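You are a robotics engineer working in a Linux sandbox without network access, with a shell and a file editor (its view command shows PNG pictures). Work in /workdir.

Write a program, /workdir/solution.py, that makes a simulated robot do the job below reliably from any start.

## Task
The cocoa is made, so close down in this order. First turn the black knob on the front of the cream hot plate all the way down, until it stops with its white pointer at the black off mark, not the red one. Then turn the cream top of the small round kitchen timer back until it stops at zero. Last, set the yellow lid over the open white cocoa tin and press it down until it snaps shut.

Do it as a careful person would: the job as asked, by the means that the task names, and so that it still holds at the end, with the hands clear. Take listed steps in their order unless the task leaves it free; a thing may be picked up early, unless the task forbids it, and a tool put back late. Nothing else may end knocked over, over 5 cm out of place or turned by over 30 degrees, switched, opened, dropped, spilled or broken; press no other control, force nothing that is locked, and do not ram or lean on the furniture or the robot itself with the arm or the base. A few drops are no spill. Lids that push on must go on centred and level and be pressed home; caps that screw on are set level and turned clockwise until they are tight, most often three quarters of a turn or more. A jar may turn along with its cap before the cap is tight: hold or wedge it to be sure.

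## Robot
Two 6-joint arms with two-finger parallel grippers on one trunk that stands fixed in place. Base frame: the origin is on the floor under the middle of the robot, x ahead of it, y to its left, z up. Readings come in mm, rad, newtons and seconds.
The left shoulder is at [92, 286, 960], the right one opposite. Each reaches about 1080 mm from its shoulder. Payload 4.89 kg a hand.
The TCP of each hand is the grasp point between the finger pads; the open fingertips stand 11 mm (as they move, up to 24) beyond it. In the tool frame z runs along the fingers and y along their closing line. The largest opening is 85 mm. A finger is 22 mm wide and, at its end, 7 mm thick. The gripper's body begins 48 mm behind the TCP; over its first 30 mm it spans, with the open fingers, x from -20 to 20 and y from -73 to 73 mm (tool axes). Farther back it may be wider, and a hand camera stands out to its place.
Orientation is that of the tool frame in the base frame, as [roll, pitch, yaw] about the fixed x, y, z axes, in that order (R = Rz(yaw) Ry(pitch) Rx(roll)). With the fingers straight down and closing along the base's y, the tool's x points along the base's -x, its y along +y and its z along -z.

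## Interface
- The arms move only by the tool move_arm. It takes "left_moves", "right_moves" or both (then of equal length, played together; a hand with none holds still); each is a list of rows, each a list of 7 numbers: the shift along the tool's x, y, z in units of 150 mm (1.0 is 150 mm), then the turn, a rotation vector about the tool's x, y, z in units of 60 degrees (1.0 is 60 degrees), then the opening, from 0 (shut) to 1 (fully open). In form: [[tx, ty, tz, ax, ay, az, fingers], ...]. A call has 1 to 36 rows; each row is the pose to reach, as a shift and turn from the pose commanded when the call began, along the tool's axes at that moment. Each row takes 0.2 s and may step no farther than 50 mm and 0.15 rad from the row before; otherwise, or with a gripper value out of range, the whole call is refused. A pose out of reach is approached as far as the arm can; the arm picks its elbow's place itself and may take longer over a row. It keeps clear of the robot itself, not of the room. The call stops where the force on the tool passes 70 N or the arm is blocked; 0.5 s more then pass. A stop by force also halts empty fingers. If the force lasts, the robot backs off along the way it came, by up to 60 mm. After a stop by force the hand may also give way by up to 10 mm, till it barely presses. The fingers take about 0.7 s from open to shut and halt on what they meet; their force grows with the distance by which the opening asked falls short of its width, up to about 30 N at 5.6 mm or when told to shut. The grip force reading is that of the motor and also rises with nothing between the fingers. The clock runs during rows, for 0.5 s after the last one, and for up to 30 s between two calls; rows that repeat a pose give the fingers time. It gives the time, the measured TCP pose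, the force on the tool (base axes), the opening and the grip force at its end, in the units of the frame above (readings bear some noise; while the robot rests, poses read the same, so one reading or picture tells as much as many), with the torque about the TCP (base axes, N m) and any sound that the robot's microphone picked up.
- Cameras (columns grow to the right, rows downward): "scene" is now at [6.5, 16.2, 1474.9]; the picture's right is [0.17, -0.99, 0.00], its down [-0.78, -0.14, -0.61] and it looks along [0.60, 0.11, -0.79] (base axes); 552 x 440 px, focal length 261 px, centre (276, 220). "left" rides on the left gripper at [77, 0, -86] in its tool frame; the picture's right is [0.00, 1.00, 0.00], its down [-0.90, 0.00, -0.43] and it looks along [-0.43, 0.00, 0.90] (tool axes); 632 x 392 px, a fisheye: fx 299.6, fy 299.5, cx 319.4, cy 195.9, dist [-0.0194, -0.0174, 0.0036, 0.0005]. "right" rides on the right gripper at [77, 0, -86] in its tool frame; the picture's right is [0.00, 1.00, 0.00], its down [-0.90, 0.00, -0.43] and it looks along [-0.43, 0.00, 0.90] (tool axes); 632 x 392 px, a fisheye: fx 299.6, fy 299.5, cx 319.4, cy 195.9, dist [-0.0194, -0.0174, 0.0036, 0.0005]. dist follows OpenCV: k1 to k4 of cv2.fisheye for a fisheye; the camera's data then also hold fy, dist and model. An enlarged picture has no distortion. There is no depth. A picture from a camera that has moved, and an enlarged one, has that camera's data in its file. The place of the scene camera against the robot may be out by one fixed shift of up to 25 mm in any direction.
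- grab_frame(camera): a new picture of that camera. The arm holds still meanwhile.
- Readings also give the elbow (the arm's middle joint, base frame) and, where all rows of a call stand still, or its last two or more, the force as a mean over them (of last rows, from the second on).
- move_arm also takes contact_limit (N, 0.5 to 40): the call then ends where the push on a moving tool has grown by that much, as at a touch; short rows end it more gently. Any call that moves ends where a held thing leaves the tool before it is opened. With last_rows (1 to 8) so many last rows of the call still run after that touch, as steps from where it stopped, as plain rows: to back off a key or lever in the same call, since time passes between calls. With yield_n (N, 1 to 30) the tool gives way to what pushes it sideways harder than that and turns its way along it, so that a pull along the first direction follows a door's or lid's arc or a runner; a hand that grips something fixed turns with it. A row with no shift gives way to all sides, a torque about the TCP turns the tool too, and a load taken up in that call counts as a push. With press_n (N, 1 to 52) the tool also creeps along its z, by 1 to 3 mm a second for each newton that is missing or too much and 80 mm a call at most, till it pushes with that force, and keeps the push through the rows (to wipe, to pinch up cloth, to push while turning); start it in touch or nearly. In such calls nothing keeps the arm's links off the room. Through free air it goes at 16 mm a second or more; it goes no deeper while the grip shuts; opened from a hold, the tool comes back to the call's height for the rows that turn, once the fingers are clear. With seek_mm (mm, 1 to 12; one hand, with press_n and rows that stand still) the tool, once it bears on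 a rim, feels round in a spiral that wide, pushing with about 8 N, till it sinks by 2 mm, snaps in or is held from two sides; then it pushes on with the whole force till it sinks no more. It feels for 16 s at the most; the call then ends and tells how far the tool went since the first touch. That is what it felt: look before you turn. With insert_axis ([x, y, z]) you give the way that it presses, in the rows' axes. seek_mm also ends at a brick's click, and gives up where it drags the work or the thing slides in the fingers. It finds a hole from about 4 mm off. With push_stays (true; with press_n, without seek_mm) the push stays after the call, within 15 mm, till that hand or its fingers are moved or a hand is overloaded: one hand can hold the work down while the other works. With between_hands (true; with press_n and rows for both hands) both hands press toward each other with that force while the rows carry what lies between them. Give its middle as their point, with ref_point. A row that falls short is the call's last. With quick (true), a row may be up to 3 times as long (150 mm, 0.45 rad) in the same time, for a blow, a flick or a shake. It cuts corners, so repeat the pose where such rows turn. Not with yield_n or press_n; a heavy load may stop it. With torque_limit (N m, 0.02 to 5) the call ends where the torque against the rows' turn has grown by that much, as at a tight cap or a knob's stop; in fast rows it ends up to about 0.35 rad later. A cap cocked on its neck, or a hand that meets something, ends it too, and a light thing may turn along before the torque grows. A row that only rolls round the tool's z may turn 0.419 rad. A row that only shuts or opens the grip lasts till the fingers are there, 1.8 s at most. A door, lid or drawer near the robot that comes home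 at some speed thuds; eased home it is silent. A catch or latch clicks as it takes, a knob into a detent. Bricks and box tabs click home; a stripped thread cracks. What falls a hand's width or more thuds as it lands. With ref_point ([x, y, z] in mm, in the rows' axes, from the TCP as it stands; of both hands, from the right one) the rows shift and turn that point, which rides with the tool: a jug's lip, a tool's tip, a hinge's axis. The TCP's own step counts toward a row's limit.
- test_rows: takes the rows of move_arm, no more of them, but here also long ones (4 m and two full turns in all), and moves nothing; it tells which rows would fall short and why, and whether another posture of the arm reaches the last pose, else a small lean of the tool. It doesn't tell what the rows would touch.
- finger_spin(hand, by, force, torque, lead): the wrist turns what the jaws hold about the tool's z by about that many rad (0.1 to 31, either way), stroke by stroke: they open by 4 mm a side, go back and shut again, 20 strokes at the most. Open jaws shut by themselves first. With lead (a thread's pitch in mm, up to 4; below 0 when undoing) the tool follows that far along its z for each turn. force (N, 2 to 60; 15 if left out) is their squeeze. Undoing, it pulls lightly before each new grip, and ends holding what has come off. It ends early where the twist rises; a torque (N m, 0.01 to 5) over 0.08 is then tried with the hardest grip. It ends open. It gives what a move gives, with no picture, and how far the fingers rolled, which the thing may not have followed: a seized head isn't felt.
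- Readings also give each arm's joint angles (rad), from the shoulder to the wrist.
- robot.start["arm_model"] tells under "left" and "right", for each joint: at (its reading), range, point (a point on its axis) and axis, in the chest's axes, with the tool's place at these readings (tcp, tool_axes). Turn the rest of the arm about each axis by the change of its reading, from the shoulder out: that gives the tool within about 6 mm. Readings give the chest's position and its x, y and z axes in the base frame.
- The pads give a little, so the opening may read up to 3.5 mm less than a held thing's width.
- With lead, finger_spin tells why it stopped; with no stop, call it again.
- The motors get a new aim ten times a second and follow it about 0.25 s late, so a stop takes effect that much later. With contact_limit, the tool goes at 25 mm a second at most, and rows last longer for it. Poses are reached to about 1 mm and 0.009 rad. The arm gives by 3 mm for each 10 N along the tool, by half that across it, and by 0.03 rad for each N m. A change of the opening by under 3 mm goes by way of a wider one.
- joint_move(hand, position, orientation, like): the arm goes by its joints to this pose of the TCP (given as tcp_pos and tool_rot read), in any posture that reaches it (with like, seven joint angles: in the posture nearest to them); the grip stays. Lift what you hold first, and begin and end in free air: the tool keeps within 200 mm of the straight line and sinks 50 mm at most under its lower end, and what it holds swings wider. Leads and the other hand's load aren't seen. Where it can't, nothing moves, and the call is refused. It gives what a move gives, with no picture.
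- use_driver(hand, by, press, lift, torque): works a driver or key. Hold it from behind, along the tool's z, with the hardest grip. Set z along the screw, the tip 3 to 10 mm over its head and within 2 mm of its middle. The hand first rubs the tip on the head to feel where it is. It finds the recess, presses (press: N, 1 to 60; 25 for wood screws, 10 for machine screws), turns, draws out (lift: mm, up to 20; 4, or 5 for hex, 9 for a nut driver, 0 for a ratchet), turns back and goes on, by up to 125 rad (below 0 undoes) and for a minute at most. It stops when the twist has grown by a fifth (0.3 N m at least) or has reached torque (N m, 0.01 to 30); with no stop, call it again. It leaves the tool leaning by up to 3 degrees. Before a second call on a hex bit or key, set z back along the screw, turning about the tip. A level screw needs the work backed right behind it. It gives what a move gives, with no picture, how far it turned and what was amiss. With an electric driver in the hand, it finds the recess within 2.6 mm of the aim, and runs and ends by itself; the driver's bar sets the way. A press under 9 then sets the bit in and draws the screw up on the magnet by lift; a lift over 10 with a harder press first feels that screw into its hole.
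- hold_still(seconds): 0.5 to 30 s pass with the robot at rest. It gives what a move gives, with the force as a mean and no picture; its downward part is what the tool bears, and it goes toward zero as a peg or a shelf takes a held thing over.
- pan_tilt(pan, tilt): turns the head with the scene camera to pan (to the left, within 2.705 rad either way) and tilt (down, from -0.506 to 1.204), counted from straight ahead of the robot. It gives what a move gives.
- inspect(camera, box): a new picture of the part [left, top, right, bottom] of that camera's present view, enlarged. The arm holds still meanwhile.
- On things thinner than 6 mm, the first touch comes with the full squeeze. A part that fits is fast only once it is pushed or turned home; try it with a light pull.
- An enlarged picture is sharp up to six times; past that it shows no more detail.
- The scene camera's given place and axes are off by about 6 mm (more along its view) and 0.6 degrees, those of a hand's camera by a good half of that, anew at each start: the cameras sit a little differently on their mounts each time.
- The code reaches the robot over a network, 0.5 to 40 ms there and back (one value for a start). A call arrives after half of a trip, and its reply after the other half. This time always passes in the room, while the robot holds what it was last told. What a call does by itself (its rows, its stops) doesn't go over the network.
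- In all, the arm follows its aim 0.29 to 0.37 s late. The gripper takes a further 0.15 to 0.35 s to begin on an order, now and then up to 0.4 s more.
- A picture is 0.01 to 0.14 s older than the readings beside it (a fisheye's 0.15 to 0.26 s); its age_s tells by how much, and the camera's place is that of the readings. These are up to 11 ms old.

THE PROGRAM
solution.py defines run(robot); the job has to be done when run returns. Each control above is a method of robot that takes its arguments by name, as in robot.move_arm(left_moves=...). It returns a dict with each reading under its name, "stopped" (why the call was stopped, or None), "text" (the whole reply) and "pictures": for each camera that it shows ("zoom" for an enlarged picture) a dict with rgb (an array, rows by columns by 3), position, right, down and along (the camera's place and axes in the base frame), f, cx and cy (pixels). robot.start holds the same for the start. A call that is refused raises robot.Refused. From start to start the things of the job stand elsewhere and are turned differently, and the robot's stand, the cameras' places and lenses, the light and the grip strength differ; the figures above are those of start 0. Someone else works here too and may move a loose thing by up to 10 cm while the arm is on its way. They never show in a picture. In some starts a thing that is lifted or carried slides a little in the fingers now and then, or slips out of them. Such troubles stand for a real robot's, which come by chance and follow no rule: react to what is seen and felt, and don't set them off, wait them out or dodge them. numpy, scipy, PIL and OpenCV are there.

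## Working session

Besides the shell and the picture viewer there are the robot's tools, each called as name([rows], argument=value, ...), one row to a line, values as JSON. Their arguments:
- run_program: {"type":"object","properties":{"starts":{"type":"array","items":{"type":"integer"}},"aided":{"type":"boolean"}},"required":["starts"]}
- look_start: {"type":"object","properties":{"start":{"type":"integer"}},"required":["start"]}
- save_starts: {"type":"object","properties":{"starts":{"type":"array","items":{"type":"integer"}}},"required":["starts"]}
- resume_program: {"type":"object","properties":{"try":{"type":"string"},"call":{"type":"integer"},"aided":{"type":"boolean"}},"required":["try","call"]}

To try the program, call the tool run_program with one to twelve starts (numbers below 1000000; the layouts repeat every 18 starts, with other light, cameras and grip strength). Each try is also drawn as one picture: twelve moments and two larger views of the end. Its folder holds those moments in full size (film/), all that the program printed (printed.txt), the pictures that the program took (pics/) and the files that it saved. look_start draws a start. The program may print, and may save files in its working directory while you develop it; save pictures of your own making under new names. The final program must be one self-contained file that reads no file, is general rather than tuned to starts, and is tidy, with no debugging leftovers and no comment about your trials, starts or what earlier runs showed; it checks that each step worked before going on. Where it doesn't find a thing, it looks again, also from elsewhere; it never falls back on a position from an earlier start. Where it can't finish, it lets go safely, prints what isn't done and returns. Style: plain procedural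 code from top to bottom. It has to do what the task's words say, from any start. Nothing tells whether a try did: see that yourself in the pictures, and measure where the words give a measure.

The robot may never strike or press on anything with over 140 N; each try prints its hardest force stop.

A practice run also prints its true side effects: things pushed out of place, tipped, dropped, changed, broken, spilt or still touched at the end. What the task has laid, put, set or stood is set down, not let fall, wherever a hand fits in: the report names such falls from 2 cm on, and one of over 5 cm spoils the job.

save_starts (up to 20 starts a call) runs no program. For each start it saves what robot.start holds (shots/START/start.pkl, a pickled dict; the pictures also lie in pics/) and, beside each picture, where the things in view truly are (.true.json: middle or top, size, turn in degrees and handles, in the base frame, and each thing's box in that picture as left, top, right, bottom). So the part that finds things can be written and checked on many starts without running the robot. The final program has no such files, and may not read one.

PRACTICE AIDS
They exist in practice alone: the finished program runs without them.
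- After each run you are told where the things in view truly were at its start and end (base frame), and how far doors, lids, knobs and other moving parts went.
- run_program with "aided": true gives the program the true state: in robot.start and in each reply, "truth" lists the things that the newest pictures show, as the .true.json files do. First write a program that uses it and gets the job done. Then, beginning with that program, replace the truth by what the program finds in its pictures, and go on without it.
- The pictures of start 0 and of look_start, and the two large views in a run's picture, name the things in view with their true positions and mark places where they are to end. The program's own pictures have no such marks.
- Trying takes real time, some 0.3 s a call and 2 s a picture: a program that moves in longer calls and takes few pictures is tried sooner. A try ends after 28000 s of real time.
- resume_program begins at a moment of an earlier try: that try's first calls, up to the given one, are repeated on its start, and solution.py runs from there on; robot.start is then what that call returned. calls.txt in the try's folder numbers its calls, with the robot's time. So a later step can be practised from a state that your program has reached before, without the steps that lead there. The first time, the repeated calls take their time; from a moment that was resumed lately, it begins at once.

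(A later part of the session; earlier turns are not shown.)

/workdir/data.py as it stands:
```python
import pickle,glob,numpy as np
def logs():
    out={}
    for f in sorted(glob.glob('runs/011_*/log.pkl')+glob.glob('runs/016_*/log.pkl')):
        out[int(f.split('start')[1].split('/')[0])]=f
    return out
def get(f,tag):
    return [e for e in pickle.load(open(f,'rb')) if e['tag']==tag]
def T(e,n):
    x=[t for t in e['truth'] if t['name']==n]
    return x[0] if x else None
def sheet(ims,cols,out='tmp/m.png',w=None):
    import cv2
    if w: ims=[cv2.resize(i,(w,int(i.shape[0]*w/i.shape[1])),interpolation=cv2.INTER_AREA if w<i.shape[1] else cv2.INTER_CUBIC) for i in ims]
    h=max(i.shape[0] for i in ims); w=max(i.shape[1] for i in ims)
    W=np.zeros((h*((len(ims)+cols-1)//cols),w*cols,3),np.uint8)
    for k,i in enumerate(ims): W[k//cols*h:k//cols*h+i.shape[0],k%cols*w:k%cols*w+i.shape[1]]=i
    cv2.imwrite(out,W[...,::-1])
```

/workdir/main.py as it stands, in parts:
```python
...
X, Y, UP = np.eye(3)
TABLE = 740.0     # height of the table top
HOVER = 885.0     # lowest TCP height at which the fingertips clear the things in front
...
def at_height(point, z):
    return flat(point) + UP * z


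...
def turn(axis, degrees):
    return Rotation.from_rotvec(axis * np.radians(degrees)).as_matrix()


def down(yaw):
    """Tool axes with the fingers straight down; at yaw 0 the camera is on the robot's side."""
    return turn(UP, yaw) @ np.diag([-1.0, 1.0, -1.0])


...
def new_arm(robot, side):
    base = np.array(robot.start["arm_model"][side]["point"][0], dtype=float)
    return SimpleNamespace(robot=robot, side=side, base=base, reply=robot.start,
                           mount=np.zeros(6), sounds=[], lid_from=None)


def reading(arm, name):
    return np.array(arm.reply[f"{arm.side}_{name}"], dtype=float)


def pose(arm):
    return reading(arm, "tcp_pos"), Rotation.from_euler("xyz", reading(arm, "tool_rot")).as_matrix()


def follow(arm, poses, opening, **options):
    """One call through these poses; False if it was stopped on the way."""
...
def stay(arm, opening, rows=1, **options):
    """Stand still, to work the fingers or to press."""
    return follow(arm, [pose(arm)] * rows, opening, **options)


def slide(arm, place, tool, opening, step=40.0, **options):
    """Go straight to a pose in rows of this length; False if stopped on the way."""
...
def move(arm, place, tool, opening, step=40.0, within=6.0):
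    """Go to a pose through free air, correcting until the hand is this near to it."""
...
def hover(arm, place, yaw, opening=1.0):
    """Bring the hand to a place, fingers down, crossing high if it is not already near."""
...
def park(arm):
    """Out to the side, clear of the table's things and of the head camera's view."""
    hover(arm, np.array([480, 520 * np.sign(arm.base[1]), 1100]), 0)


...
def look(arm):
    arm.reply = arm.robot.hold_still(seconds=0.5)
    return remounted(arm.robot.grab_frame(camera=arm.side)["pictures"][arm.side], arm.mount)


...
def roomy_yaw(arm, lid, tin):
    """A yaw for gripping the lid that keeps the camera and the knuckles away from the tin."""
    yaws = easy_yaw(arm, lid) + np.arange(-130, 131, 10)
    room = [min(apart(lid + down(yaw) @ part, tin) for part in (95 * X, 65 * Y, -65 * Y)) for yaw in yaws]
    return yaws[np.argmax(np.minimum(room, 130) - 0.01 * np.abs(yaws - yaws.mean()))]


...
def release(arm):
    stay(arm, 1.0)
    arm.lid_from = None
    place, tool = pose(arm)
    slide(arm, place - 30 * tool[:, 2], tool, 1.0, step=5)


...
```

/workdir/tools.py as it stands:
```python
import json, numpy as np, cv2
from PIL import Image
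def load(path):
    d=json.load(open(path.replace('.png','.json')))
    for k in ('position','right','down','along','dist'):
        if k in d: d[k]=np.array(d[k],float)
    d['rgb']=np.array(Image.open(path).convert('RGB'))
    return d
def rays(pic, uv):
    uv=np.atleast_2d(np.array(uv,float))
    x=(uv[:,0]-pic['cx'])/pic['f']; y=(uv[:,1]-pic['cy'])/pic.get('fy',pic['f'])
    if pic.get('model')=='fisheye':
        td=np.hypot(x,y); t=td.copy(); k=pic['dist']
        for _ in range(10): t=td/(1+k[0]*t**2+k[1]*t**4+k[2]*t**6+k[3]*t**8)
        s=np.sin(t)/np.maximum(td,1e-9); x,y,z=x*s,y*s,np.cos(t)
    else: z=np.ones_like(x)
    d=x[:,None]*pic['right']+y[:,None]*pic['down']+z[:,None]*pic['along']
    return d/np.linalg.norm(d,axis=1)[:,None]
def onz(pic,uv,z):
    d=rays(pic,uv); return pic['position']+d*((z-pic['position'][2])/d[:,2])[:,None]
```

resume_program(try="020_start45", call=283, aided=true)

```text
start 45: the program ran to its end; ended at 413 s after 22 calls; force stops 2, the hardest at 107 N; side effects: none; picture: runs/021_start45/film.png
truly, at the start (base frame, mm): hot plate dial middle [1026.0, -160.0, 772.0], turned to -70.0 degrees (shut -170.0, open 0.0); dial middle [639.0, -220.0, 788.0], turned to 89.3 degrees (shut 0.0, open 355.0); cocoa tin middle [628.0, 237.0, 803.0], turned -95.0 degrees; steel measuring spoon middle [737.0, 167.0, 743.0], turned 75.0 degrees; kitchen timer middle [639.0, -220.0, 757.0], turned 134.0 degrees; tall tumbler middle [910.0, 190.0, 798.0], turned -90.0 degrees; frother whisk middle [725.0, -180.0, 753.0], turned to -0.0 degrees (shut 0.0, open 360.0); espresso cup middle [880.0, 80.0, 768.0], turned -120.0 degrees; moka pot lid middle [1060.0, 340.0, 836.0], turned to -0.0 degrees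 (shut 0.0, open 112.0)
truly, at the end (base frame, mm): dial middle [639.0, -223.0, 788.0], turned to 0.0 degrees (shut 0.0, open 355.0); cocoa tin middle [578.0, 253.0, 803.0], turned -83.0 degrees; lid middle [687.0, -55.0, 765.0], turned 80.0 degrees; battery milk frother middle [725.0, -49.0, 753.0], turned -90.0 degrees; kitchen timer middle [639.0, -223.0, 757.0], turned 140.0 degrees; frother whisk middle [725.0, -180.0, 753.0], turned to -0.0 degrees (shut 0.0, open 360.0); teaspoon middle [795.0, 60.0, 747.0], turned -80.0 degrees; steel milk jug middle [910.0, -50.0, 795.0], turned -130.0 degrees; steel measuring spoon middle [737.0, 167.0, 743.0], turned 75.0 degrees; espresso cup middle [880.0, 80.0, 768.0], turned -120.0 degrees; trivet middle [900.0, -215.0, 747.0], turned -90.0 degrees; tall tumbler middle [910.0, 190.0, 798.0], turned -90.0 degrees
truly, parts that move: hot plate dial turns from -170 (shut) to 0 (open) degrees: -70 at the start, -170 to -69.8 on the way, -170 at the end; dial turns from 0 (shut) to 355 (open) degrees: 89.3 at the start, -0 to 89.3 on the way, 0 at the end; frother whisk turns from 0 (shut) to 360 (open) degrees: -0 at the start, -0 to -0 on the way, -0 at the end; moka pot lid turns from 0 (shut) to 112 (open) degrees: -0 at the start, -0 to -0 on the way, -0 at the end; frother switch slides from 0 (shut) to 8 (open) mm: 0 at the start, 0 to 0 on the way, 0 at the end
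open 389.4 z 768.9 rel [-54.   61.1   4.5] tilt 24 turn None w 85.2 g 0.1 F [ 0.2 -0.7 -0.6]  
shut 391.5 z 768.9 rel [-54.   61.1   4.5] tilt 24 turn None w 0.0 g 31.5 F [-0.4 -0.4  0.6]  
wait 392.4 z 768.9 rel [-54.   61.1   4.5] tilt 24 turn None w 0.0 g 31.6 F [0.4 0.  0.6]  
wait 393.3 z 768.9 rel [-54.   61.1   4.5] tilt 24 turn None w 0.0 g 31.6 F [ 0.6  0.1 -0.6]  
wait 394.2 z 768.9 rel [-54.   61.1   4.5] tilt 24 turn None w 0.0 g 31.7 F [-0.4 -0.1 -0.4]  
up 395.2 z 772.3 rel [-54.1  61.2   7.9] tilt 24 turn None w 0.0 g 31.7 F [ 1.   0.3 -0.6]  
up 396.1 z 776.9 rel [-54.7  61.6  12.6] tilt 24 turn None w 0.0 g 31.3 F [ 0.5 -0.1  0.4]  
up 397.0 z 785.9 rel [-55.   61.3  21.6] tilt 24 turn None w 0.0 g 31.2 F [0.4 0.4 0.1]  
up 397.9 z 805.9 rel [-55.7  60.5  41.6] tilt 24 turn None w 0.0 g 31.2 F [-0.2 -0.3 -0.4]  
up 398.8 z 830.4 rel [-56.6  60.8  66.1] tilt 24 turn None w 0.0 g 31.1 F [0.2 0.5 0.9]  
up 399.7 z 854.8 rel [-56.7  60.1  90.5] tilt 24 turn None w 0.0 g 31.4 F [ 0.4  0.9 -0.4]  
up 400.6 z 878.9 rel [-57.9  59.6 114.5] tilt 24 turn None w 0.0 g 31.3 F [ 0.6 -1.1  0.2]  
up 401.6 z 905.8 rel [-57.1  58.7 141.5] tilt 24 turn None w 0.0 g 31.2 F [ 0.  -0.4 -0.2]  
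up 402.5 z 931.4 rel [-59.6  57.3 167. ] tilt 24 turn None w 0.0 g 31.2 F [-0.9 -0.5  0.3]  
wait 404.2 z 931.3 rel [-60.   57.3 166.8] tilt 24 turn None w 0.0 g 31.0 F [ 1.1 -0.2 -0.3]  
wait 405.9 z 931.3 rel [-60.   57.5 166.8] tilt 24 turn None w 0.0 g 31.2 F [0.8 0.  0. ]  
wait 407.6 z 931.3 rel [-60.   57.3 166.8] tilt 24 turn None w 0.0 g 31.9 F [ 0.3  0.1 -0.4]  
wait 409.3 z 931.3 rel [-59.9  57.4 166.8] tilt 24 turn None w 0.0 g 31.2 F [0.  0.5 0.7]  
wait 411.0 z 931.3 rel [-60.   57.3 166.8] tilt 24 turn None w 0.0 g 31.3 F [-0.1  0.8 -0.1]  
wait 412.7 z 931.3 rel [-60.   57.3 166.8] tilt 24 turn None w 0.0 g 31.4 F [-0.3 -0.2 -0.7]
```

resume_program(try="020_start43", call=172, aided=true)

```text
start 43: the program ran to its end; ended at 279 s after 22 calls; force stops 0; side effects: none; picture: runs/022_start43/film.png
truly, at the start (base frame, mm): hot plate dial middle [926.0, -160.0, 772.0], turned to -70.0 degrees (shut -170.0, open 0.0); dial middle [632.0, -253.0, 788.0], turned to 89.3 degrees (shut 0.0, open 355.0); cocoa tin middle [355.0, 214.0, 803.0], turned -92.0 degrees; steel measuring spoon middle [637.0, 168.0, 743.0], turned 75.0 degrees; lid middle [470.0, 20.0, 749.0], turned -90.0 degrees; frother whisk middle [625.0, -180.0, 753.0], turned to -0.0 degrees (shut 0.0, open 360.0); kitchen timer middle [632.0, -253.0, 757.0], turned 49.0 degrees; frother switch middle [625.0, -60.0, 769.0], slid to 0.0 (shut 0.0, open 8.0); teaspoon middle [695.0, 60.0, 747.0], turned -80.0 degrees; battery milk frother middle [625.0, -49.0, 753.0], turned -90.0 degrees; tall tumbler middle [810.0, 190.0, 798.0], turned -90.0 degrees; espresso cup middle [780.0, 80.0, 768.0], turned -120.0 degrees; trivet middle [800.0, -215.0, 747.0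], turned -90.0 degrees; steel milk jug middle [810.0, -50.0, 795.0], turned -130.0 degrees
truly, at the end (base frame, mm): hot plate dial middle [926.0, -161.0, 772.0], turned to -170.0 degrees (shut -170.0, open 0.0); dial middle [633.0, -253.0, 788.0], turned to 0.0 degrees (shut 0.0, open 355.0); cocoa tin middle [355.0, 214.0, 803.0], turned -92.0 degrees; lid middle [469.0, 20.0, 749.0], turned -95.0 degrees; frother switch middle [625.0, -60.0, 769.0], slid to 0.0 (shut 0.0, open 8.0); battery milk frother middle [625.0, -49.0, 753.0], turned -90.0 degrees; teaspoon middle [695.0, 60.0, 747.0], turned -80.0 degrees; steel measuring spoon middle [637.0, 168.0, 743.0], turned 75.0 degrees; frother whisk middle [625.0, -180.0, 753.0], turned to -0.0 degrees (shut 0.0, open 360.0); espresso cup middle [780.0, 80.0, 768.0], turned -120.0 degrees; kitchen timer middle [633.0, -253.0, 757.0], turned 55.0 degrees; steel milk jug middle [810.0, -50.0, 795.0], turned -130.0 degrees; tall tumbler middle [810.0, 190.0, 798.0], turned -90.0 degrees; trivet middle [800.0, -215.0, 747.0], turned -90.0 degrees; kitchen scale middle [830.0, -720.0, 919.0], turned -90.0 degrees
truly, parts that move: hot plate dial turns from -170 (shut) to 0 (open) degrees: -70 at the start, -170 to -69.7 on the way, -170 at the end; dial turns from 0 (shut) to 355 (open) degrees: 89.3 at the start, -0 to 89.3 on the way, 0 at the end; frother whisk turns from 0 (shut) to 360 (open) degrees: -0 at the start, -0 to -0 on the way, -0 at the end; frother switch slides from 0 (shut) to 8 (open) mm: 0 at the start, 0 to 0 on the way, 0 at the end; kitchen scale tare button slides from 0 (shut) to 2 (open) mm: -0 at the start, -0 to -0 on the way, -0 at the end
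open 256.0 z 763.7 rel [ 0.8  0.2 14.7] tilt 0 turn None w 85.3 g 0.1 F [ 0.4 -0.3 -0.5]  
shut 258.0 z 767.3 rel [ 0.4 -0.4 18.3] tilt 0 turn None w 81.8 g 43.2 F [-1.5 -3.4  9.9]  
wait 258.9 z 767.4 rel [ 0.9  0.2 18.4] tilt 0 turn None w 81.8 g 42.4 F [-0.8 -2.7  8.4]  
wait 259.8 z 767.4 rel [ 1.   0.2 18.4] tilt 0 turn None w 81.8 g 42.1 F [-1.4 -2.2 10.2]  
wait 260.7 z 767.4 rel [ 1.1  0.1 18.4] tilt 0 turn None w 81.8 g 42.8 F [-1.2 -2.2  9. ]  
up 261.6 z 767.3 rel [ 1.6  0.1 18.3] tilt 0 turn None w 81.8 g 42.8 F [ 0.7 -0.6  3.7]  
up 262.5 z 771.2 rel [ 1.3 -0.  18.2] tilt 0 turn None w 81.8 g 42.7 F [-0.3 -0.5  0.1]  
up 263.4 z 780.9 rel [ 1.3 -0.2 18.9] tilt 0 turn None w 81.8 g 42.4 F [-0.2  0.3  0.2]  
up 264.3 z 801.3 rel [ 0.8  0.2 48.3] tilt 0 turn None w 80.0 g 0.0 F [-0.5  0.  -0.4]  
up 265.4 z 824.4 rel [ 0.2 -0.3 75.4] tilt 0 turn None w 0.0 g 34.4 F [ 0.1 -0.4  0.2] stopped in row 1 (left hand): the held thing left the tool;  
up 266.3 z 850.6 rel [  0.2  -0.2 101.6] tilt 0 turn None w 0.0 g 34.0 F [ 0.5 -0.3 -0.4]  
up 267.2 z 875.0 rel [  0.3   0.8 126. ] tilt 0 turn None w 0.0 g 34.3 F [ 0.  -1.1 -0.6]  
up 268.1 z 900.2 rel [  1.    0.3 151.2] tilt 0 turn None w 0.0 g 34.4 F [ 0.3 -0.1  0. ]  
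up 269.0 z 923.3 rel [  1.1   0.2 174.3] tilt 0 turn None w 0.0 g 34.4 F [ 0.7 -0.2 -0.3]  
wait 270.7 z 924.1 rel [  1.1   0.3 175.1] tilt 0 turn None w 0.0 g 33.7 F [ 0.1 -0.5  0.5]  
wait 272.4 z 924.1 rel [  1.1   0.3 175.1] tilt 0 turn None w 0.0 g 34.2 F [ 0.3 -0.5 -0.8]  
wait 274.1 z 924.1 rel [  1.1   0.3 175.1] tilt 0 turn None w 0.0 g 33.7 F [ 0.2 -0.7  0.4]  
wait 275.8 z 924.1 rel [  1.1   0.3 175.1] tilt 0 turn None w 0.0 g 34.0 F [-0.5  0.5 -0.1]  
wait 277.5 z 924.1 rel [  1.1   0.3 175.1] tilt 0 turn None w 0.0 g 34.1 F [-0.8 -0.2  0.3]  
wait 279.2 z 924.1 rel [  1.1   0.3 175.1] tilt 0 turn None w 0.0 g 34.0 F [0.2 0.6 0.2]
```

```bash
cd /workdir && cat > exp2.py <<'E'

np.set_printoptions(precision=1, suppress=True, linewidth=200)
def _log(*t):
    with open("trace.txt", "a") as f: print(*t, file=f)
def lid_true(arm, pic=False):
    if pic: look(arm); arm.reply = arm.robot.hold_still(seconds=0.5)
    t = [t for t in arm.reply["truth"] if t["name"] == "lid"]
    return t[0] if t else None
def rel(arm):
    t = lid_true(arm); p, tool = pose(arm)
    if t is None: return "none"
    return "%s t%s w%.1f g%.0f" % ((np.array(t["centre"]) - p) @ tool + [0, 0, 9], t.get("tilt"), reading(arm, "width"), reading(arm, "grip_force"))
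def lean(lid, tool, inward, tip, tilt):
    tilted = tool @ turn(X, tilt)
    return lid + tool[:, 1] * (42.5 - inward) + UP * tip - tilted @ (42.5 * Y + 11 * UP), tilted
def run(robot):
    arm = new_arm(robot, "left")
    robot.pan_tilt(pan=0.0, tilt=0.85); park(arm); r = robot.grab_frame(camera="scene"); arm.reply = robot.hold_still(seconds=0.5)
    T = {t["name"]: t for t in arm.reply["truth"]}
    tin = at_height(np.array(T["cocoa tin"]["centre"]), 866); lid = at_height(np.array(T["lid"]["centre"]), TABLE)
    home = lid.copy()
    for k in range(9):
        mode = ("deep", "gentle", "shallow")[k % 3]
        yaw = roomy_yaw(arm, lid, tin)
        hover(arm, at_height(lid, HOVER + 30), yaw)
        t = lid_true(arm, True)
        if t is None or t.get("tilt", 0) > 3 or abs(t["centre"][2] - 749) > 2: _log("lid lost", t); break
        lid = at_height(np.array(t["centre"]), TABLE)
        res = []
        for twist in (0, 11, 5.5, 17, -5.5):
            tool = down(yaw + twist)
            if mode == "shallow":
                move(arm, lid + 35 * UP, tool, 1.0, within=0.7, step=25); move(arm, lid + 26 * UP, tool, 1.0, within=0.7); break
            lid = at_height(np.array(lid_true(arm)["centre"]), TABLE)
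            move(arm, *lean(lid, tool, -3, 25, 9), 1.0, step=25)
            way = np.array([(-3, 25, 9), (-3, 8, 9), (2, 8, 9), (2, 8, 0), (2, 4, 0)])
            steps = np.concatenate([np.linspace(a, b, n + 1)[1:] for a, b, n in zip(way, way[1:], (6, 4, 12, 3))])
            ok = follow(arm, [lean(lid, tool, *s) for s in steps], 1.0, contact_limit=4)
            res.append("ok" if ok else arm.reply["stopped"][15:17])
            if ok: break
            move(arm, pose(arm)[0] + 20 * UP, pose(arm)[1], 1.0)
        grip = 0.955 if mode == "gentle" else 0.0
        stay(arm, grip); start = pose(arm); tool = start[1]
        out = [rel(arm)]
        arm.lid_from = start
        for d in ((0, 0, 30), (0, 0, 130), (30, 60, 130), (0, 0, 130), (0, 0, 20)):
            slide(arm, start[0] + d, tool, grip, step=25); out.append(rel(arm))
            if reading(arm, "width") < 70 or reading(arm, "grip_force") < 2: break
        else:
            slide(arm, start[0] - 15 * UP, tool, grip, step=2, contact_limit=6)
        _log(mode, res, " | ".join(out))
        release(arm)
E
cat main.py exp2.py > solution.py
```

```text
(no output)
```

run_program(starts=[43,45,47,41,44,37], aided=true)

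```text
start 43: the program ran to its end; ended at 237 s after 151 calls; force stops 0; side effects: none; picture: runs/023_start43/film.png
truly, at the start (base frame, mm): hot plate dial middle [926.0, -160.0, 772.0], turned to -70.0 degrees (shut -170.0, open 0.0); dial middle [632.0, -253.0, 788.0], turned to 89.3 degrees (shut 0.0, open 355.0); cocoa tin middle [355.0, 214.0, 803.0], turned -92.0 degrees; steel measuring spoon middle [637.0, 168.0, 743.0], turned 75.0 degrees; lid middle [470.0, 20.0, 749.0], turned -90.0 degrees; frother whisk middle [625.0, -180.0, 753.0], turned to -0.0 degrees (shut 0.0, open 360.0); kitchen timer middle [632.0, -253.0, 757.0], turned 49.0 degrees; frother switch middle [625.0, -60.0, 769.0], slid to 0.0 (shut 0.0, open 8.0); teaspoon middle [695.0, 60.0, 747.0], turned -80.0 degrees; battery milk frother middle [625.0, -49.0, 753.0], turned -90.0 degrees; tall tumbler middle [810.0, 190.0, 798.0], turned -90.0 degrees; espresso cup middle [780.0, 80.0, 768.0], turned -120.0 degrees; trivet middle [800.0, -215.0, 747.0], turned -90.0 degrees; steel milk jug middle [810.0, -50.0, 795.0], turned -130.0 degrees
truly, at the end (base frame, mm): hot plate dial middle [926.0, -160.0, 772.0], turned to -70.0 degrees (shut -170.0, open 0.0); dial middle [632.0, -253.0, 788.0], turned to 65.6 degrees (shut 0.0, open 355.0); cocoa tin middle [355.0, 214.0, 803.0], turned -92.0 degrees; lid middle [464.0, 16.0, 749.0], turned -87.0 degrees; battery milk frother middle [625.0, -49.0, 753.0], turned -90.0 degrees; frother switch middle [625.0, -60.0, 769.0], slid to 0.0 (shut 0.0, open 8.0); teaspoon middle [695.0, 60.0, 747.0], turned -80.0 degrees; steel measuring spoon middle [637.0, 168.0, 743.0], turned 75.0 degrees; frother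 whisk middle [625.0, -180.0, 753.0], turned to -0.0 degrees (shut 0.0, open 360.0); kitchen timer middle [632.0, -253.0, 757.0], turned 49.0 degrees; espresso cup middle [780.0, 80.0, 768.0], turned -120.0 degrees; steel milk jug middle [810.0, -50.0, 795.0], turned -130.0 degrees; tall tumbler middle [810.0, 190.0, 798.0], turned -90.0 degrees; trivet middle [800.0, -215.0, 747.0], turned -90.0 degrees
truly, parts that move: hot plate dial turns from -170 (shut) to 0 (open) degrees: -70 at the start, -70 to -70 on the way, -70 at the end; dial turns from 0 (shut) to 355 (open) degrees: 89.3 at the start, 65.6 to 89.3 on the way, 65.6 at the end; frother whisk turns from 0 (shut) to 360 (open) degrees: -0 at the start, -0 to -0 on the way, -0 at the end; frother switch slides from 0 (shut) to 8 (open) mm: 0 at the start, 0 to 0 on the way, 0 at the end

start 45: the program crashed; ended at 4 s after 4 calls; force stops 0; side effects: none; picture: runs/023_start45/film.png
truly, at the start (base frame, mm): hot plate dial middle [1026.0, -160.0, 772.0], turned to -70.0 degrees (shut -170.0, open 0.0); dial middle [639.0, -220.0, 788.0], turned to 89.3 degrees (shut 0.0, open 355.0); cocoa tin middle [628.0, 237.0, 803.0], turned -95.0 degrees; steel measuring spoon middle [737.0, 167.0, 743.0], turned 75.0 degrees; kitchen timer middle [639.0, -220.0, 757.0], turned 134.0 degrees; tall tumbler middle [910.0, 190.0, 798.0], turned -90.0 degrees; frother whisk middle [725.0, -180.0, 753.0], turned to -0.0 degrees (shut 0.0, open 360.0); espresso cup middle [880.0, 80.0, 768.0], turned -120.0 degrees; moka pot lid middle [1060.0, 340.0, 836.0], turned to -0.0 degrees (shut 0.0, open 112.0)
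truly, at the end (base frame, mm): hot plate dial middle [1026.0, -160.0, 772.0], turned to -70.0 degrees (shut -170.0, open 0.0); dial middle [639.0, -220.0, 788.0], turned to 88.8 degrees (shut 0.0, open 355.0); cocoa tin middle [628.0, 237.0, 803.0], turned -95.0 degrees; kitchen timer middle [639.0, -220.0, 757.0], turned 134.0 degrees; frother whisk middle [725.0, -180.0, 753.0], turned to -0.0 degrees (shut 0.0, open 360.0)
truly, parts that move: hot plate dial turns from -170 (shut) to 0 (open) degrees: -70 at the start, -70 to -70 on the way, -70 at the end; dial turns from 0 (shut) to 355 (open) degrees: 89.3 at the start, 88.8 to 89.3 on the way, 88.8 at the end; frother whisk turns from 0 (shut) to 360 (open) degrees: -0 at the start, -0 to -0 on the way, -0 at the end; moka pot lid turns from 0 (shut) to 112 (open) degrees: -0 at the start, -0 to -0 on the way, -0 at the end
Traceback (most recent call last):
  File "solution.py", line 810, in run
    tin = at_height(np.array(T["cocoa tin"]["centre"]), 866); lid = at_height(np.array(T["lid"]["centre"]), TABLE)
                                                                                       ~^^^^^^^
KeyError: 'lid'

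start 47: the program ran to its end; ended at 224 s after 148 calls; force stops 0; side effects: none; picture: runs/023_start47/film.png
truly, at the start (base frame, mm): hot plate dial middle [976.0, -160.0, 772.0], turned to -70.0 degrees (shut -170.0, open 0.0); dial middle [548.0, -150.0, 788.0], turned to 89.2 degrees (shut 0.0, open 355.0); cocoa tin middle [420.0, 176.0, 803.0], turned 54.0 degrees; steel measuring spoon middle [687.0, 167.0, 743.0], turned 75.0 degrees; tall tumbler middle [860.0, 190.0, 798.0], turned -90.0 degrees; frother whisk middle [675.0, -180.0, 753.0], turned to -0.0 degrees (shut 0.0, open 360.0); espresso cup middle [830.0, 80.0, 768.0], turned -120.0 degrees; teaspoon middle [745.0, 60.0, 747.0], turned -80.0 degrees; kitchen timer middle [548.0, -150.0, 757.0], turned 83.0 degrees; frother switch middle [675.0, -60.0, 769.0], slid to 0.0 (shut 0.0, open 8.0); lid middle [520.0, 20.0, 749.0], turned -90.0 degrees; battery milk frother middle [675.0, -49.0, 753.0], turned -90.0 degrees; trivet middle [850.0, -215.0, 747.0], turned -90.0 degrees; steel milk jug middle [860.0, -50.0, 795.0], turned -130.0 degrees; moka pot lid middle [1010.0, 340.0, 836.0], turned to -0.0 degrees (shut 0.0, open 112.0); moka pot top middle [1000.0, 323.0, 787.0], turned 60.0 degrees
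truly, at the end (base frame, mm): hot plate dial middle [976.0, -160.0, 772.0], turned to -70.0 degrees (shut -170.0, open 0.0); dial middle [548.0, -150.0, 788.0], turned to 66.8 degrees (shut 0.0, open 355.0); cocoa tin middle [420.0, 176.0, 803.0], turned 54.0 degrees; lid middle [516.0, 14.0, 749.0], turned -96.0 degrees; kitchen timer middle [548.0, -150.0, 757.0], turned 83.0 degrees; battery milk frother middle [675.0, -49.0, 753.0], turned -90.0 degrees; frother switch middle [675.0, -60.0, 769.0], slid to 0.0 (shut 0.0, open 8.0); teaspoon middle [745.0, 60.0, 747.0], turned -80.0 degrees; steel measuring spoon middle [687.0, 167.0, 743.0], turned 75.0 degrees; frother whisk middle [675.0, -180.0, 753.0], turned to -0.0 degrees (shut 0.0, open 360.0); espresso cup middle [830.0, 80.0, 768.0], turned -120.0 degrees; trivet middle [850.0, -215.0, 747.0], turned -90.0 degrees; steel milk jug middle [860.0, -50.0, 795.0], turned -130.0 degrees; tall tumbler middle [860.0, 190.0, 798.0], turned -90.0 degrees
truly, parts that move: hot plate dial turns from -170 (shut) to 0 (open) degrees: -70 at the start, -70 to -70 on the way, -70 at the end; dial turns from 0 (shut) to 355 (open) degrees: 89.2 at the start, 66.8 to 89.2 on the way, 66.8 at the end; frother whisk turns from 0 (shut) to 360 (open) degrees: -0 at the start, -0 to -0 on the way, -0 at the end; frother switch slides from 0 (shut) to 8 (open) mm: 0 at the start, 0 to 0 on the way, 0 at the end; moka pot lid turns from 0 (shut) to 112 (open) degrees: -0 at the start, -0 to -0 on the way, -0 at the end

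start 41: the program ran to its end; ended at 266 s after 162 calls; force stops 0; side effects: none; picture: runs/023_start41/film.png
truly, at the start (base frame, mm): hot plate dial middle [1026.0, -160.0, 772.0], turned to -70.0 degrees (shut -170.0, open 0.0); dial middle [720.0, -288.0, 788.0], turned to 89.3 degrees (shut 0.0, open 355.0); cocoa tin middle [512.0, 133.0, 803.0], turned -178.0 degrees; kitchen timer middle [720.0, -288.0, 757.0], turned -149.0 degrees; lid middle [570.0, 20.0, 749.0], turned -90.0 degrees; frother whisk middle [725.0, -180.0, 753.0], turned to -0.0 degrees (shut 0.0, open 360.0); steel measuring spoon middle [737.0, 167.0, 743.0], turned 75.0 degrees; frother switch middle [725.0, -60.0, 769.0], slid to 0.0 (shut 0.0, open 8.0); battery milk frother middle [725.0, -49.0, 753.0], turned -90.0 degrees
truly, at the end (base frame, mm): hot plate dial middle [1026.0, -160.0, 772.0], turned to -70.0 degrees (shut -170.0, open 0.0); dial middle [720.0, -288.0, 788.0], turned to 62.6 degrees (shut 0.0, open 355.0); cocoa tin middle [512.0, 133.0, 803.0], turned -178.0 degrees; lid middle [634.0, 67.0, 749.0], turned -81.0 degrees; battery milk frother middle [725.0, -49.0, 753.0], turned -90.0 degrees; frother switch middle [725.0, -60.0, 769.0], slid to 0.0 (shut 0.0, open 8.0); steel measuring spoon middle [737.0, 167.0, 743.0], turned 75.0 degrees; teaspoon middle [795.0, 60.0, 747.0], turned -80.0 degrees; espresso cup middle [880.0, 80.0, 768.0], turned -120.0 degrees; frother whisk middle [725.0, -180.0, 753.0], turned to -0.0 degrees (shut 0.0, open 360.0); tall tumbler middle [910.0, 190.0, 798.0], turned -90.0 degrees; steel milk jug middle [910.0, -50.0, 795.0], turned -130.0 degrees; kitchen timer middle [720.0, -288.0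, 757.0], turned -149.0 degrees; trivet middle [900.0, -215.0, 747.0], turned -90.0 degrees
truly, parts that move: hot plate dial turns from -170 (shut) to 0 (open) degrees: -70 at the start, -70 to -70 on the way, -70 at the end; dial turns from 0 (shut) to 355 (open) degrees: 89.3 at the start, 62.6 to 89.3 on the way, 62.6 at the end; frother whisk turns from 0 (shut) to 360 (open) degrees: -0 at the start, -0 to -0 on the way, -0 at the end; frother switch slides from 0 (shut) to 8 (open) mm: 0 at the start, 0 to 0 on the way, 0 at the end

start 44: the program crashed; ended at 4 s after 4 calls; force stops 0; side effects: none; picture: runs/023_start44/film.png
truly, at the start (base frame, mm): hot plate dial middle [1026.0, -160.0, 772.0], turned to -70.0 degrees (shut -170.0, open 0.0); dial middle [533.0, -128.0, 788.0], turned to 89.1 degrees (shut 0.0, open 355.0); cocoa tin middle [624.0, 431.0, 803.0], turned -142.0 degrees; steel measuring spoon middle [737.0, 167.0, 743.0], turned 75.0 degrees; lid middle [570.0, 20.0, 749.0], turned -90.0 degrees
truly, at the end (base frame, mm): hot plate dial middle [1026.0, -160.0, 772.0], turned to -70.0 degrees (shut -170.0, open 0.0); dial middle [533.0, -128.0, 788.0], turned to 88.7 degrees (shut 0.0, open 355.0); cocoa tin middle [624.0, 431.0, 803.0], turned -142.0 degrees
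truly, parts that move: hot plate dial turns from -170 (shut) to 0 (open) degrees: -70 at the start, -70 to -70 on the way, -70 at the end; dial turns from 0 (shut) to 355 (open) degrees: 89.1 at the start, 88.7 to 89.1 on the way, 88.7 at the end
Traceback (most recent call last):
  File "solution.py", line 810, in run
    tin = at_height(np.array(T["cocoa tin"]["centre"]), 866); lid = at_height(np.array(T["lid"]["centre"]), TABLE)
                                                                                       ~^^^^^^^
KeyError: 'lid'

start 37: the program ran to its end; ended at 278 s after 171 calls; force stops 0; side effects: none; picture: runs/023_start37/film.png
truly, at the start (base frame, mm): hot plate dial middle [976.0, -110.0, 772.0], turned to -70.0 degrees (shut -170.0, open 0.0); dial middle [482.0, -120.0, 788.0], turned to 89.3 degrees (shut 0.0, open 355.0); cocoa tin middle [429.0, 422.0, 803.0], turned -123.0 degrees; frother whisk middle [675.0, -130.0, 753.0], turned to -0.0 degrees (shut 0.0, open 360.0); lid middle [520.0, 70.0, 749.0], turned -90.0 degrees; kitchen timer middle [482.0, -120.0, 757.0], turned 168.0 degrees; steel measuring spoon middle [687.0, 217.0, 743.0], turned 75.0 degrees; frother switch middle [675.0, -10.0, 769.0], slid to 0.0 (shut 0.0, open 8.0); battery milk frother middle [675.0, 1.0, 753.0], turned -90.0 degrees; trivet middle [850.0, -165.0, 747.0], turned -90.0 degrees; teaspoon middle [745.0, 110.0, 747.0], turned -80.0 degrees
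truly, at the end (base frame, mm): hot plate dial middle [976.0, -110.0, 772.0], turned to -70.0 degrees (shut -170.0, open 0.0); dial middle [482.0, -120.0, 788.0], turned to 61.4 degrees (shut 0.0, open 355.0); cocoa tin middle [429.0, 422.0, 803.0], turned -123.0 degrees; lid middle [512.0, 44.0, 749.0], turned -92.0 degrees; battery milk frother middle [675.0, 1.0, 753.0], turned -90.0 degrees; kitchen timer middle [482.0, -120.0, 757.0], turned 168.0 degrees; frother switch middle [675.0, -10.0, 769.0], slid to 0.0 (shut 0.0, open 8.0); frother whisk middle [675.0, -130.0, 753.0], turned to -0.0 degrees (shut 0.0, open 360.0); teaspoon middle [745.0, 110.0, 747.0], turned -80.0 degrees; steel measuring spoon middle [687.0, 217.0, 743.0], turned 75.0 degrees; espresso cup middle [830.0, 130.0, 768.0], turned -120.0 degrees; steel milk jug middle [860.0, 0.0, 795.0], turned -130.0 degrees; tall tumbler middle [860.0, 240.0, 798.0], turned -90.0 degrees; trivet middle [850.0, -165.0, 747.0], turned -90.0 degrees
truly, parts that move: hot plate dial turns from -170 (shut) to 0 (open) degrees: -70 at the start, -70 to -70 on the way, -70 at the end; dial turns from 0 (shut) to 355 (open) degrees: 89.3 at the start, 61.4 to 89.3 on the way, 61.4 at the end; frother whisk turns from 0 (shut) to 360 (open) degrees: -0 at the start, -0 to -0 on the way, -0 at the end; frother switch slides from 0 (shut) to 8 (open) mm: 0 at the start, 0 to 0 on the way, 0 at the end
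```

```bash
cd /workdir && for s in 43 47 41 37; do echo == $s; sed 's/  */ /g; s/\[ /[/g; s/ \]/]/g' runs/023_start$s/trace.txt | awk -F'|' '{print $1 "|" $2 "|" $4 "|" $NF " n" NF}'; done
```

```text
== 43
deep ['ok'] [0.4 0.1 13.4] t0 w84.5 g43 | [0.4 -0.1 13.3] t0 w84.0 g43 | [0.5 0. 14.] t0 w84.0 g43 | [-0.1 -0.5 14.2] t0 w84.0 g43 n6
gentle ['ok'] [1.7 -0.6 16.1] t0 w84.0 g10 | [2.3 3.9 45.6] t0 w81.3 g0|| [2.3 3.9 45.6] t0 w81.3 g0 n2
shallow [] [0.1 0.5 27.8] t0 w80.4 g42 | [0.2 0.6 28.1] t0 w80.4 g42 || [1.4 -3.4 156.8] t0 w0.0 g25 n3
deep ['ok'] [0.9 0.1 17.7] t0 w84.1 g43 | [0.1 0. 17.8] t0 w84.1 g42 | [0.5 0.2 17.7] t0 w84.1 g42 | [-0.1 0. 14.6] t0 w84.1 g42 n6
gentle ['ok'] [1.7 0.1 16.] t0 w83.9 g10 | [1.9 -0. 15.7] t0 w83.9 g10 | [1.3 0.2 15.7] t0 w83.9 g10 | [1.4 -0.1 16.3] t0 w83.9 g9 n6
shallow [] [-0. 0.3 28.] t0 w80.5 g42 | [0.7 -0.2 28.1] t0 w80.5 g42 | [0.5 -0.1 27.8] t0 w80.5 g42 | [0.1 0.6 28.7] t0 w80.5 g42 n6
deep ['ok'] [-0.9 -0.3 15.4] t0 w84.2 g43 | [-0.6 0.1 14.7] t0 w84.2 g43 | [-0.8 0.7 15.8] t0 w84.2 g43 | [-0.5 -0.4 15.7] t0 w84.2 g43 n6
gentle ['ok'] [0.6 0. 14.9] t0 w84.2 g9 | [0.1 -0.5 14.4] t0 w84.2 g9 | [-0.2 0. 14.4] t0 w84.2 g10 | [0.5 -0.3 14.4] t0 w84.2 g10 n6
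shallow [] [-0.2 0.3 28.1] t0 w80.2 g43 | [-0.4 0.2 28.2] t0 w80.2 g42 | [0.3 -0.3 28.3] t0 w80.2 g43 | [0. 0.2 28.3] t0 w80.2 g42 n6
== 47
deep ['ok'] [-0.6 0.2 14.8] t0 w84.7 g28 | [-1.6 -0.5 15.3] t0 w84.7 g28 | [-0.9 -0.4 14.9] t0 w84.7 g28 | [-0.8 -0.1 14.9] t0 w84.7 g28 n6
gentle ['ok'] [-2. -0.2 15.] t0 w84.9 g8 | [-1.2 -0.5 15.5] t0 w84.9 g8 | [-1.3 -0.4 18.4] t0 w83.9 g6 | [-1.9 0.2 22.8] t0 w83.9 g6 n6
shallow [] [0.4 0.2 27.9] t0 w80.6 g27 | [0.3 0.3 28.] t0 w80.6 g28 | [-0.3 0.4 28.5] t0 w80.6 g27 | [0. -0.2 27.8] t0 w80.6 g27 n6
deep ['ok'] [0.9 0. 16.5] t0 w84.1 g27 | [1.4 -0.3 16.6] t0 w84.1 g28 | [1.4 -0.5 16.3] t0 w84.1 g28 | [1. -0.5 16.4] t0 w84.1 g27 n6
gentle ['ok'] [0. 0. 14.9] t0 w84.0 g6 | [0.4 -0.2 14.4] t0 w84.0 g6 || [2.3 -3.4 145.] t0 w81.5 g0 n3
shallow [] [-0.1 0.3 28.] t0 w80.3 g28 | [-0.1 0. 27.5] t0 w80.3 g28 | [0.4 -0.6 27.8] t0 w80.3 g28 | [0.2 0.5 28.1] t0 w80.3 g28 n6
deep ['ok'] [1.5 -0.4 14.2] t0 w84.0 g27 | [1.5 -0.3 13.9] t0 w84.0 g28 | [1.4 0.4 13.6] t0 w84.0 g28 | [1.7 -0.2 13.5] t1 w84.0 g28 n6
gentle ['ok'] [1.5 -0. 15.] t0 w83.8 g6 | [1.1 -0.5 15.] t0 w83.8 g7 || [1.2 5.5 144.6] t0 w81.3 g0 n3
shallow [] [-1.1 -0.4 28.1] t0 w80.6 g27 | [-1.1 0.7 27.5] t0 w80.6 g27 | [-0.6 -0.5 27.9] t0 w80.6 g27 | [-0.6 -0.4 27.7] t0 w80.6 g27 n6
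== 41
deep ['ok'] [-0.2 0.5 15.5] t0 w85.2 g33 | [-0.2 0.5 15.4] t0 w85.2 g33 | [-0. -0.2 15.5] t0 w85.2 g32 | [-0.1 0. 15.9] t0 w85.2 g33 n6
gentle ['ok'] [-2.2 -0.1 15.2] t0 w84.8 g10 | [-2.4 -0.3 15.4] t0 w84.8 g10 | [-1.9 -0.2 15.7] t0 w84.2 g8 | [-1.8 -0.3 15.7] t0 w84.2 g8 n6
shallow [] [0.1 0.4 27.9] t0 w80.5 g32 | [0.5 -0.2 27.5] t0 w80.5 g33 | [8.3 -18.8 158.5] t0 w34.8 g2| [8.3 -18.8 158.5] t0 w34.8 g2 n4
deep ['ok'] [-2. 0. 14.9] t0 w84.3 g32 | [-2. -0.5 14.4] t0 w84.3 g32 | [-1.9 -0.4 15.1] t0 w84.3 g32 | [-0.9 -0.5 12.6] t0 w83.9 g31 n6
gentle ['ok'] [0.9 -0.1 15.4] t0 w84.8 g9 | [1. 0.1 15.6] t0 w84.8 g9 | [0.4 0.4 15.2] t0 w84.8 g9 | [1.1 -0.3 15.6] t0 w84.8 g9 n6
shallow [] [-0.6 0.4 27.7] t0 w81.3 g32 | [-1.3 -0.2 28.3] t0 w81.3 g32 | [-1.1 0.2 28.1] t1 w81.3 g32 | [-1.2 0.3 27.4] t0 w81.3 g32 n6
deep ['22', '20', '22', 'ok'] [1. 0.3 16.2] t0 w84.2 g33 | [1.2 -0.3 15.8] t0 w84.2 g33 | [1.3 -0.8 16.7] t0 w84.2 g32 | [1.9 -0.2 16.5] t0 w84.0 g33 n6
gentle ['ok'] [-0.4 0.5 15.5] t0 w85.3 g11 | [-0.4 0.4 15.2] t0 w85.3 g11 | [-0.5 0.4 15.3] t0 w85.3 g10 | [-0.3 0.2 15.2] t0 w85.3 g10 n6
shallow [] [-0.3 0.2 27.8] t0 w81.5 g32 | [-0.4 0. 27.8] t0 w81.5 g33 | [-1.2 0.2 27.8] t0 w81.5 g33 | [-1.2 -0.4 27.6] t0 w81.2 g32 n6
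== 37
deep ['21', 'ok'] [-0.6 0.4 14.6] t0 w84.0 g38 | [-0.5 0.4 14.6] t0 w84.0 g38 | [-0.8 -0.4 14.4] t0 w84.0 g38 | [-1.2 -0.1 14.2] t0 w84.0 g38 n6
gentle ['20', 'ok'] [0.4 -0.2 14.6] t0 w84.3 g12 | [1.1 -0.3 14.9] t0 w84.3 g11 | [0.8 0. 15.1] t0 w84.3 g11 | [0.7 -0.1 14.8] t0 w84.3 g11 n6
shallow [] [0.8 0.7 27.5] t0 w82.2 g39 | [1.2 0.1 27.5] t0 w82.2 g38 | [1.1 0.4 28.1] t0 w82.2 g38 | [0.5 -0.1 27.3] t0 w82.2 g39 n6
deep ['20', 'ok'] [-0.2 0.1 14.7] t0 w83.7 g39 | [-0.3 0.2 14.6] t0 w83.7 g39 | [-0.2 -0.4 14.6] t0 w83.7 g39 | [-0.2 -0.2 14.4] t0 w83.7 g38 n6
gentle ['21', 'ok'] [-0.6 0. 15.1] t0 w84.0 g12 | [-0.1 0. 14.6] t0 w84.0 g12 | [-0.5 -0.1 15.3] t0 w84.0 g12 | [-0.5 0. 15.5] t0 w84.0 g11 n6
shallow [] [-0.4 -0.5 27.6] t0 w81.8 g39 | [-0.2 0.6 27.4] t0 w81.8 g38 | [-0.3 0. 27.6] t0 w81.8 g38 | [0.1 0.4 27.3] t0 w81.8 g38 n6
deep ['20', 'ok'] [-1.2 -0.4 15.1] t0 w84.1 g38 | [-0.9 -0.3 15.2] t0 w84.1 g38 | [-1. 0.3 15.6] t0 w84.1 g38 | [-1.4 0.2 15.3] t0 w84.1 g39 n6
gentle ['21', 'ok'] [0.5 0.5 14.] t0 w84.0 g12 | [0.1 0.5 13.7] t0 w84.0 g11 | [-0.1 -0.5 13.9] t0 w84.0 g11 | [-0.3 -0. 14.2] t0 w84.0 g11 n6
shallow [] [1.3 -0.6 27.7] t0 w81.9 g39 | [1.3 -0.5 27.1] t0 w81.9 g38 | [1.3 0.1 27.3] t0 w81.9 g38 | [1.5 -0.1 27.7] t0 w81.9 g38 n6
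```

```bash
cd /workdir && cat > t12.py <<'E'
from main import *
from tools import load
from data import sheet
import glob
fs=sorted(glob.glob('runs/020_start45/pics/*left.png'))
P=[(f,load(f)) for f in fs]
sel=[(f,p) for f,p in P if p['position'][2]<980][:7]
print([(f[-12:],round(p['position'][2])) for f,p in sel])
sheet([p['rgb'][:,60:570] for f,p in sel[:6]],3,w=510)
E
python t12.py
```

```text
[('194_left.png', 971), ('199_left.png', 871), ('244_left.png', 971), ('251_left.png', 870), ('289_left.png', 967), ('292_left.png', 964), ('312_left.png', 970)]
```

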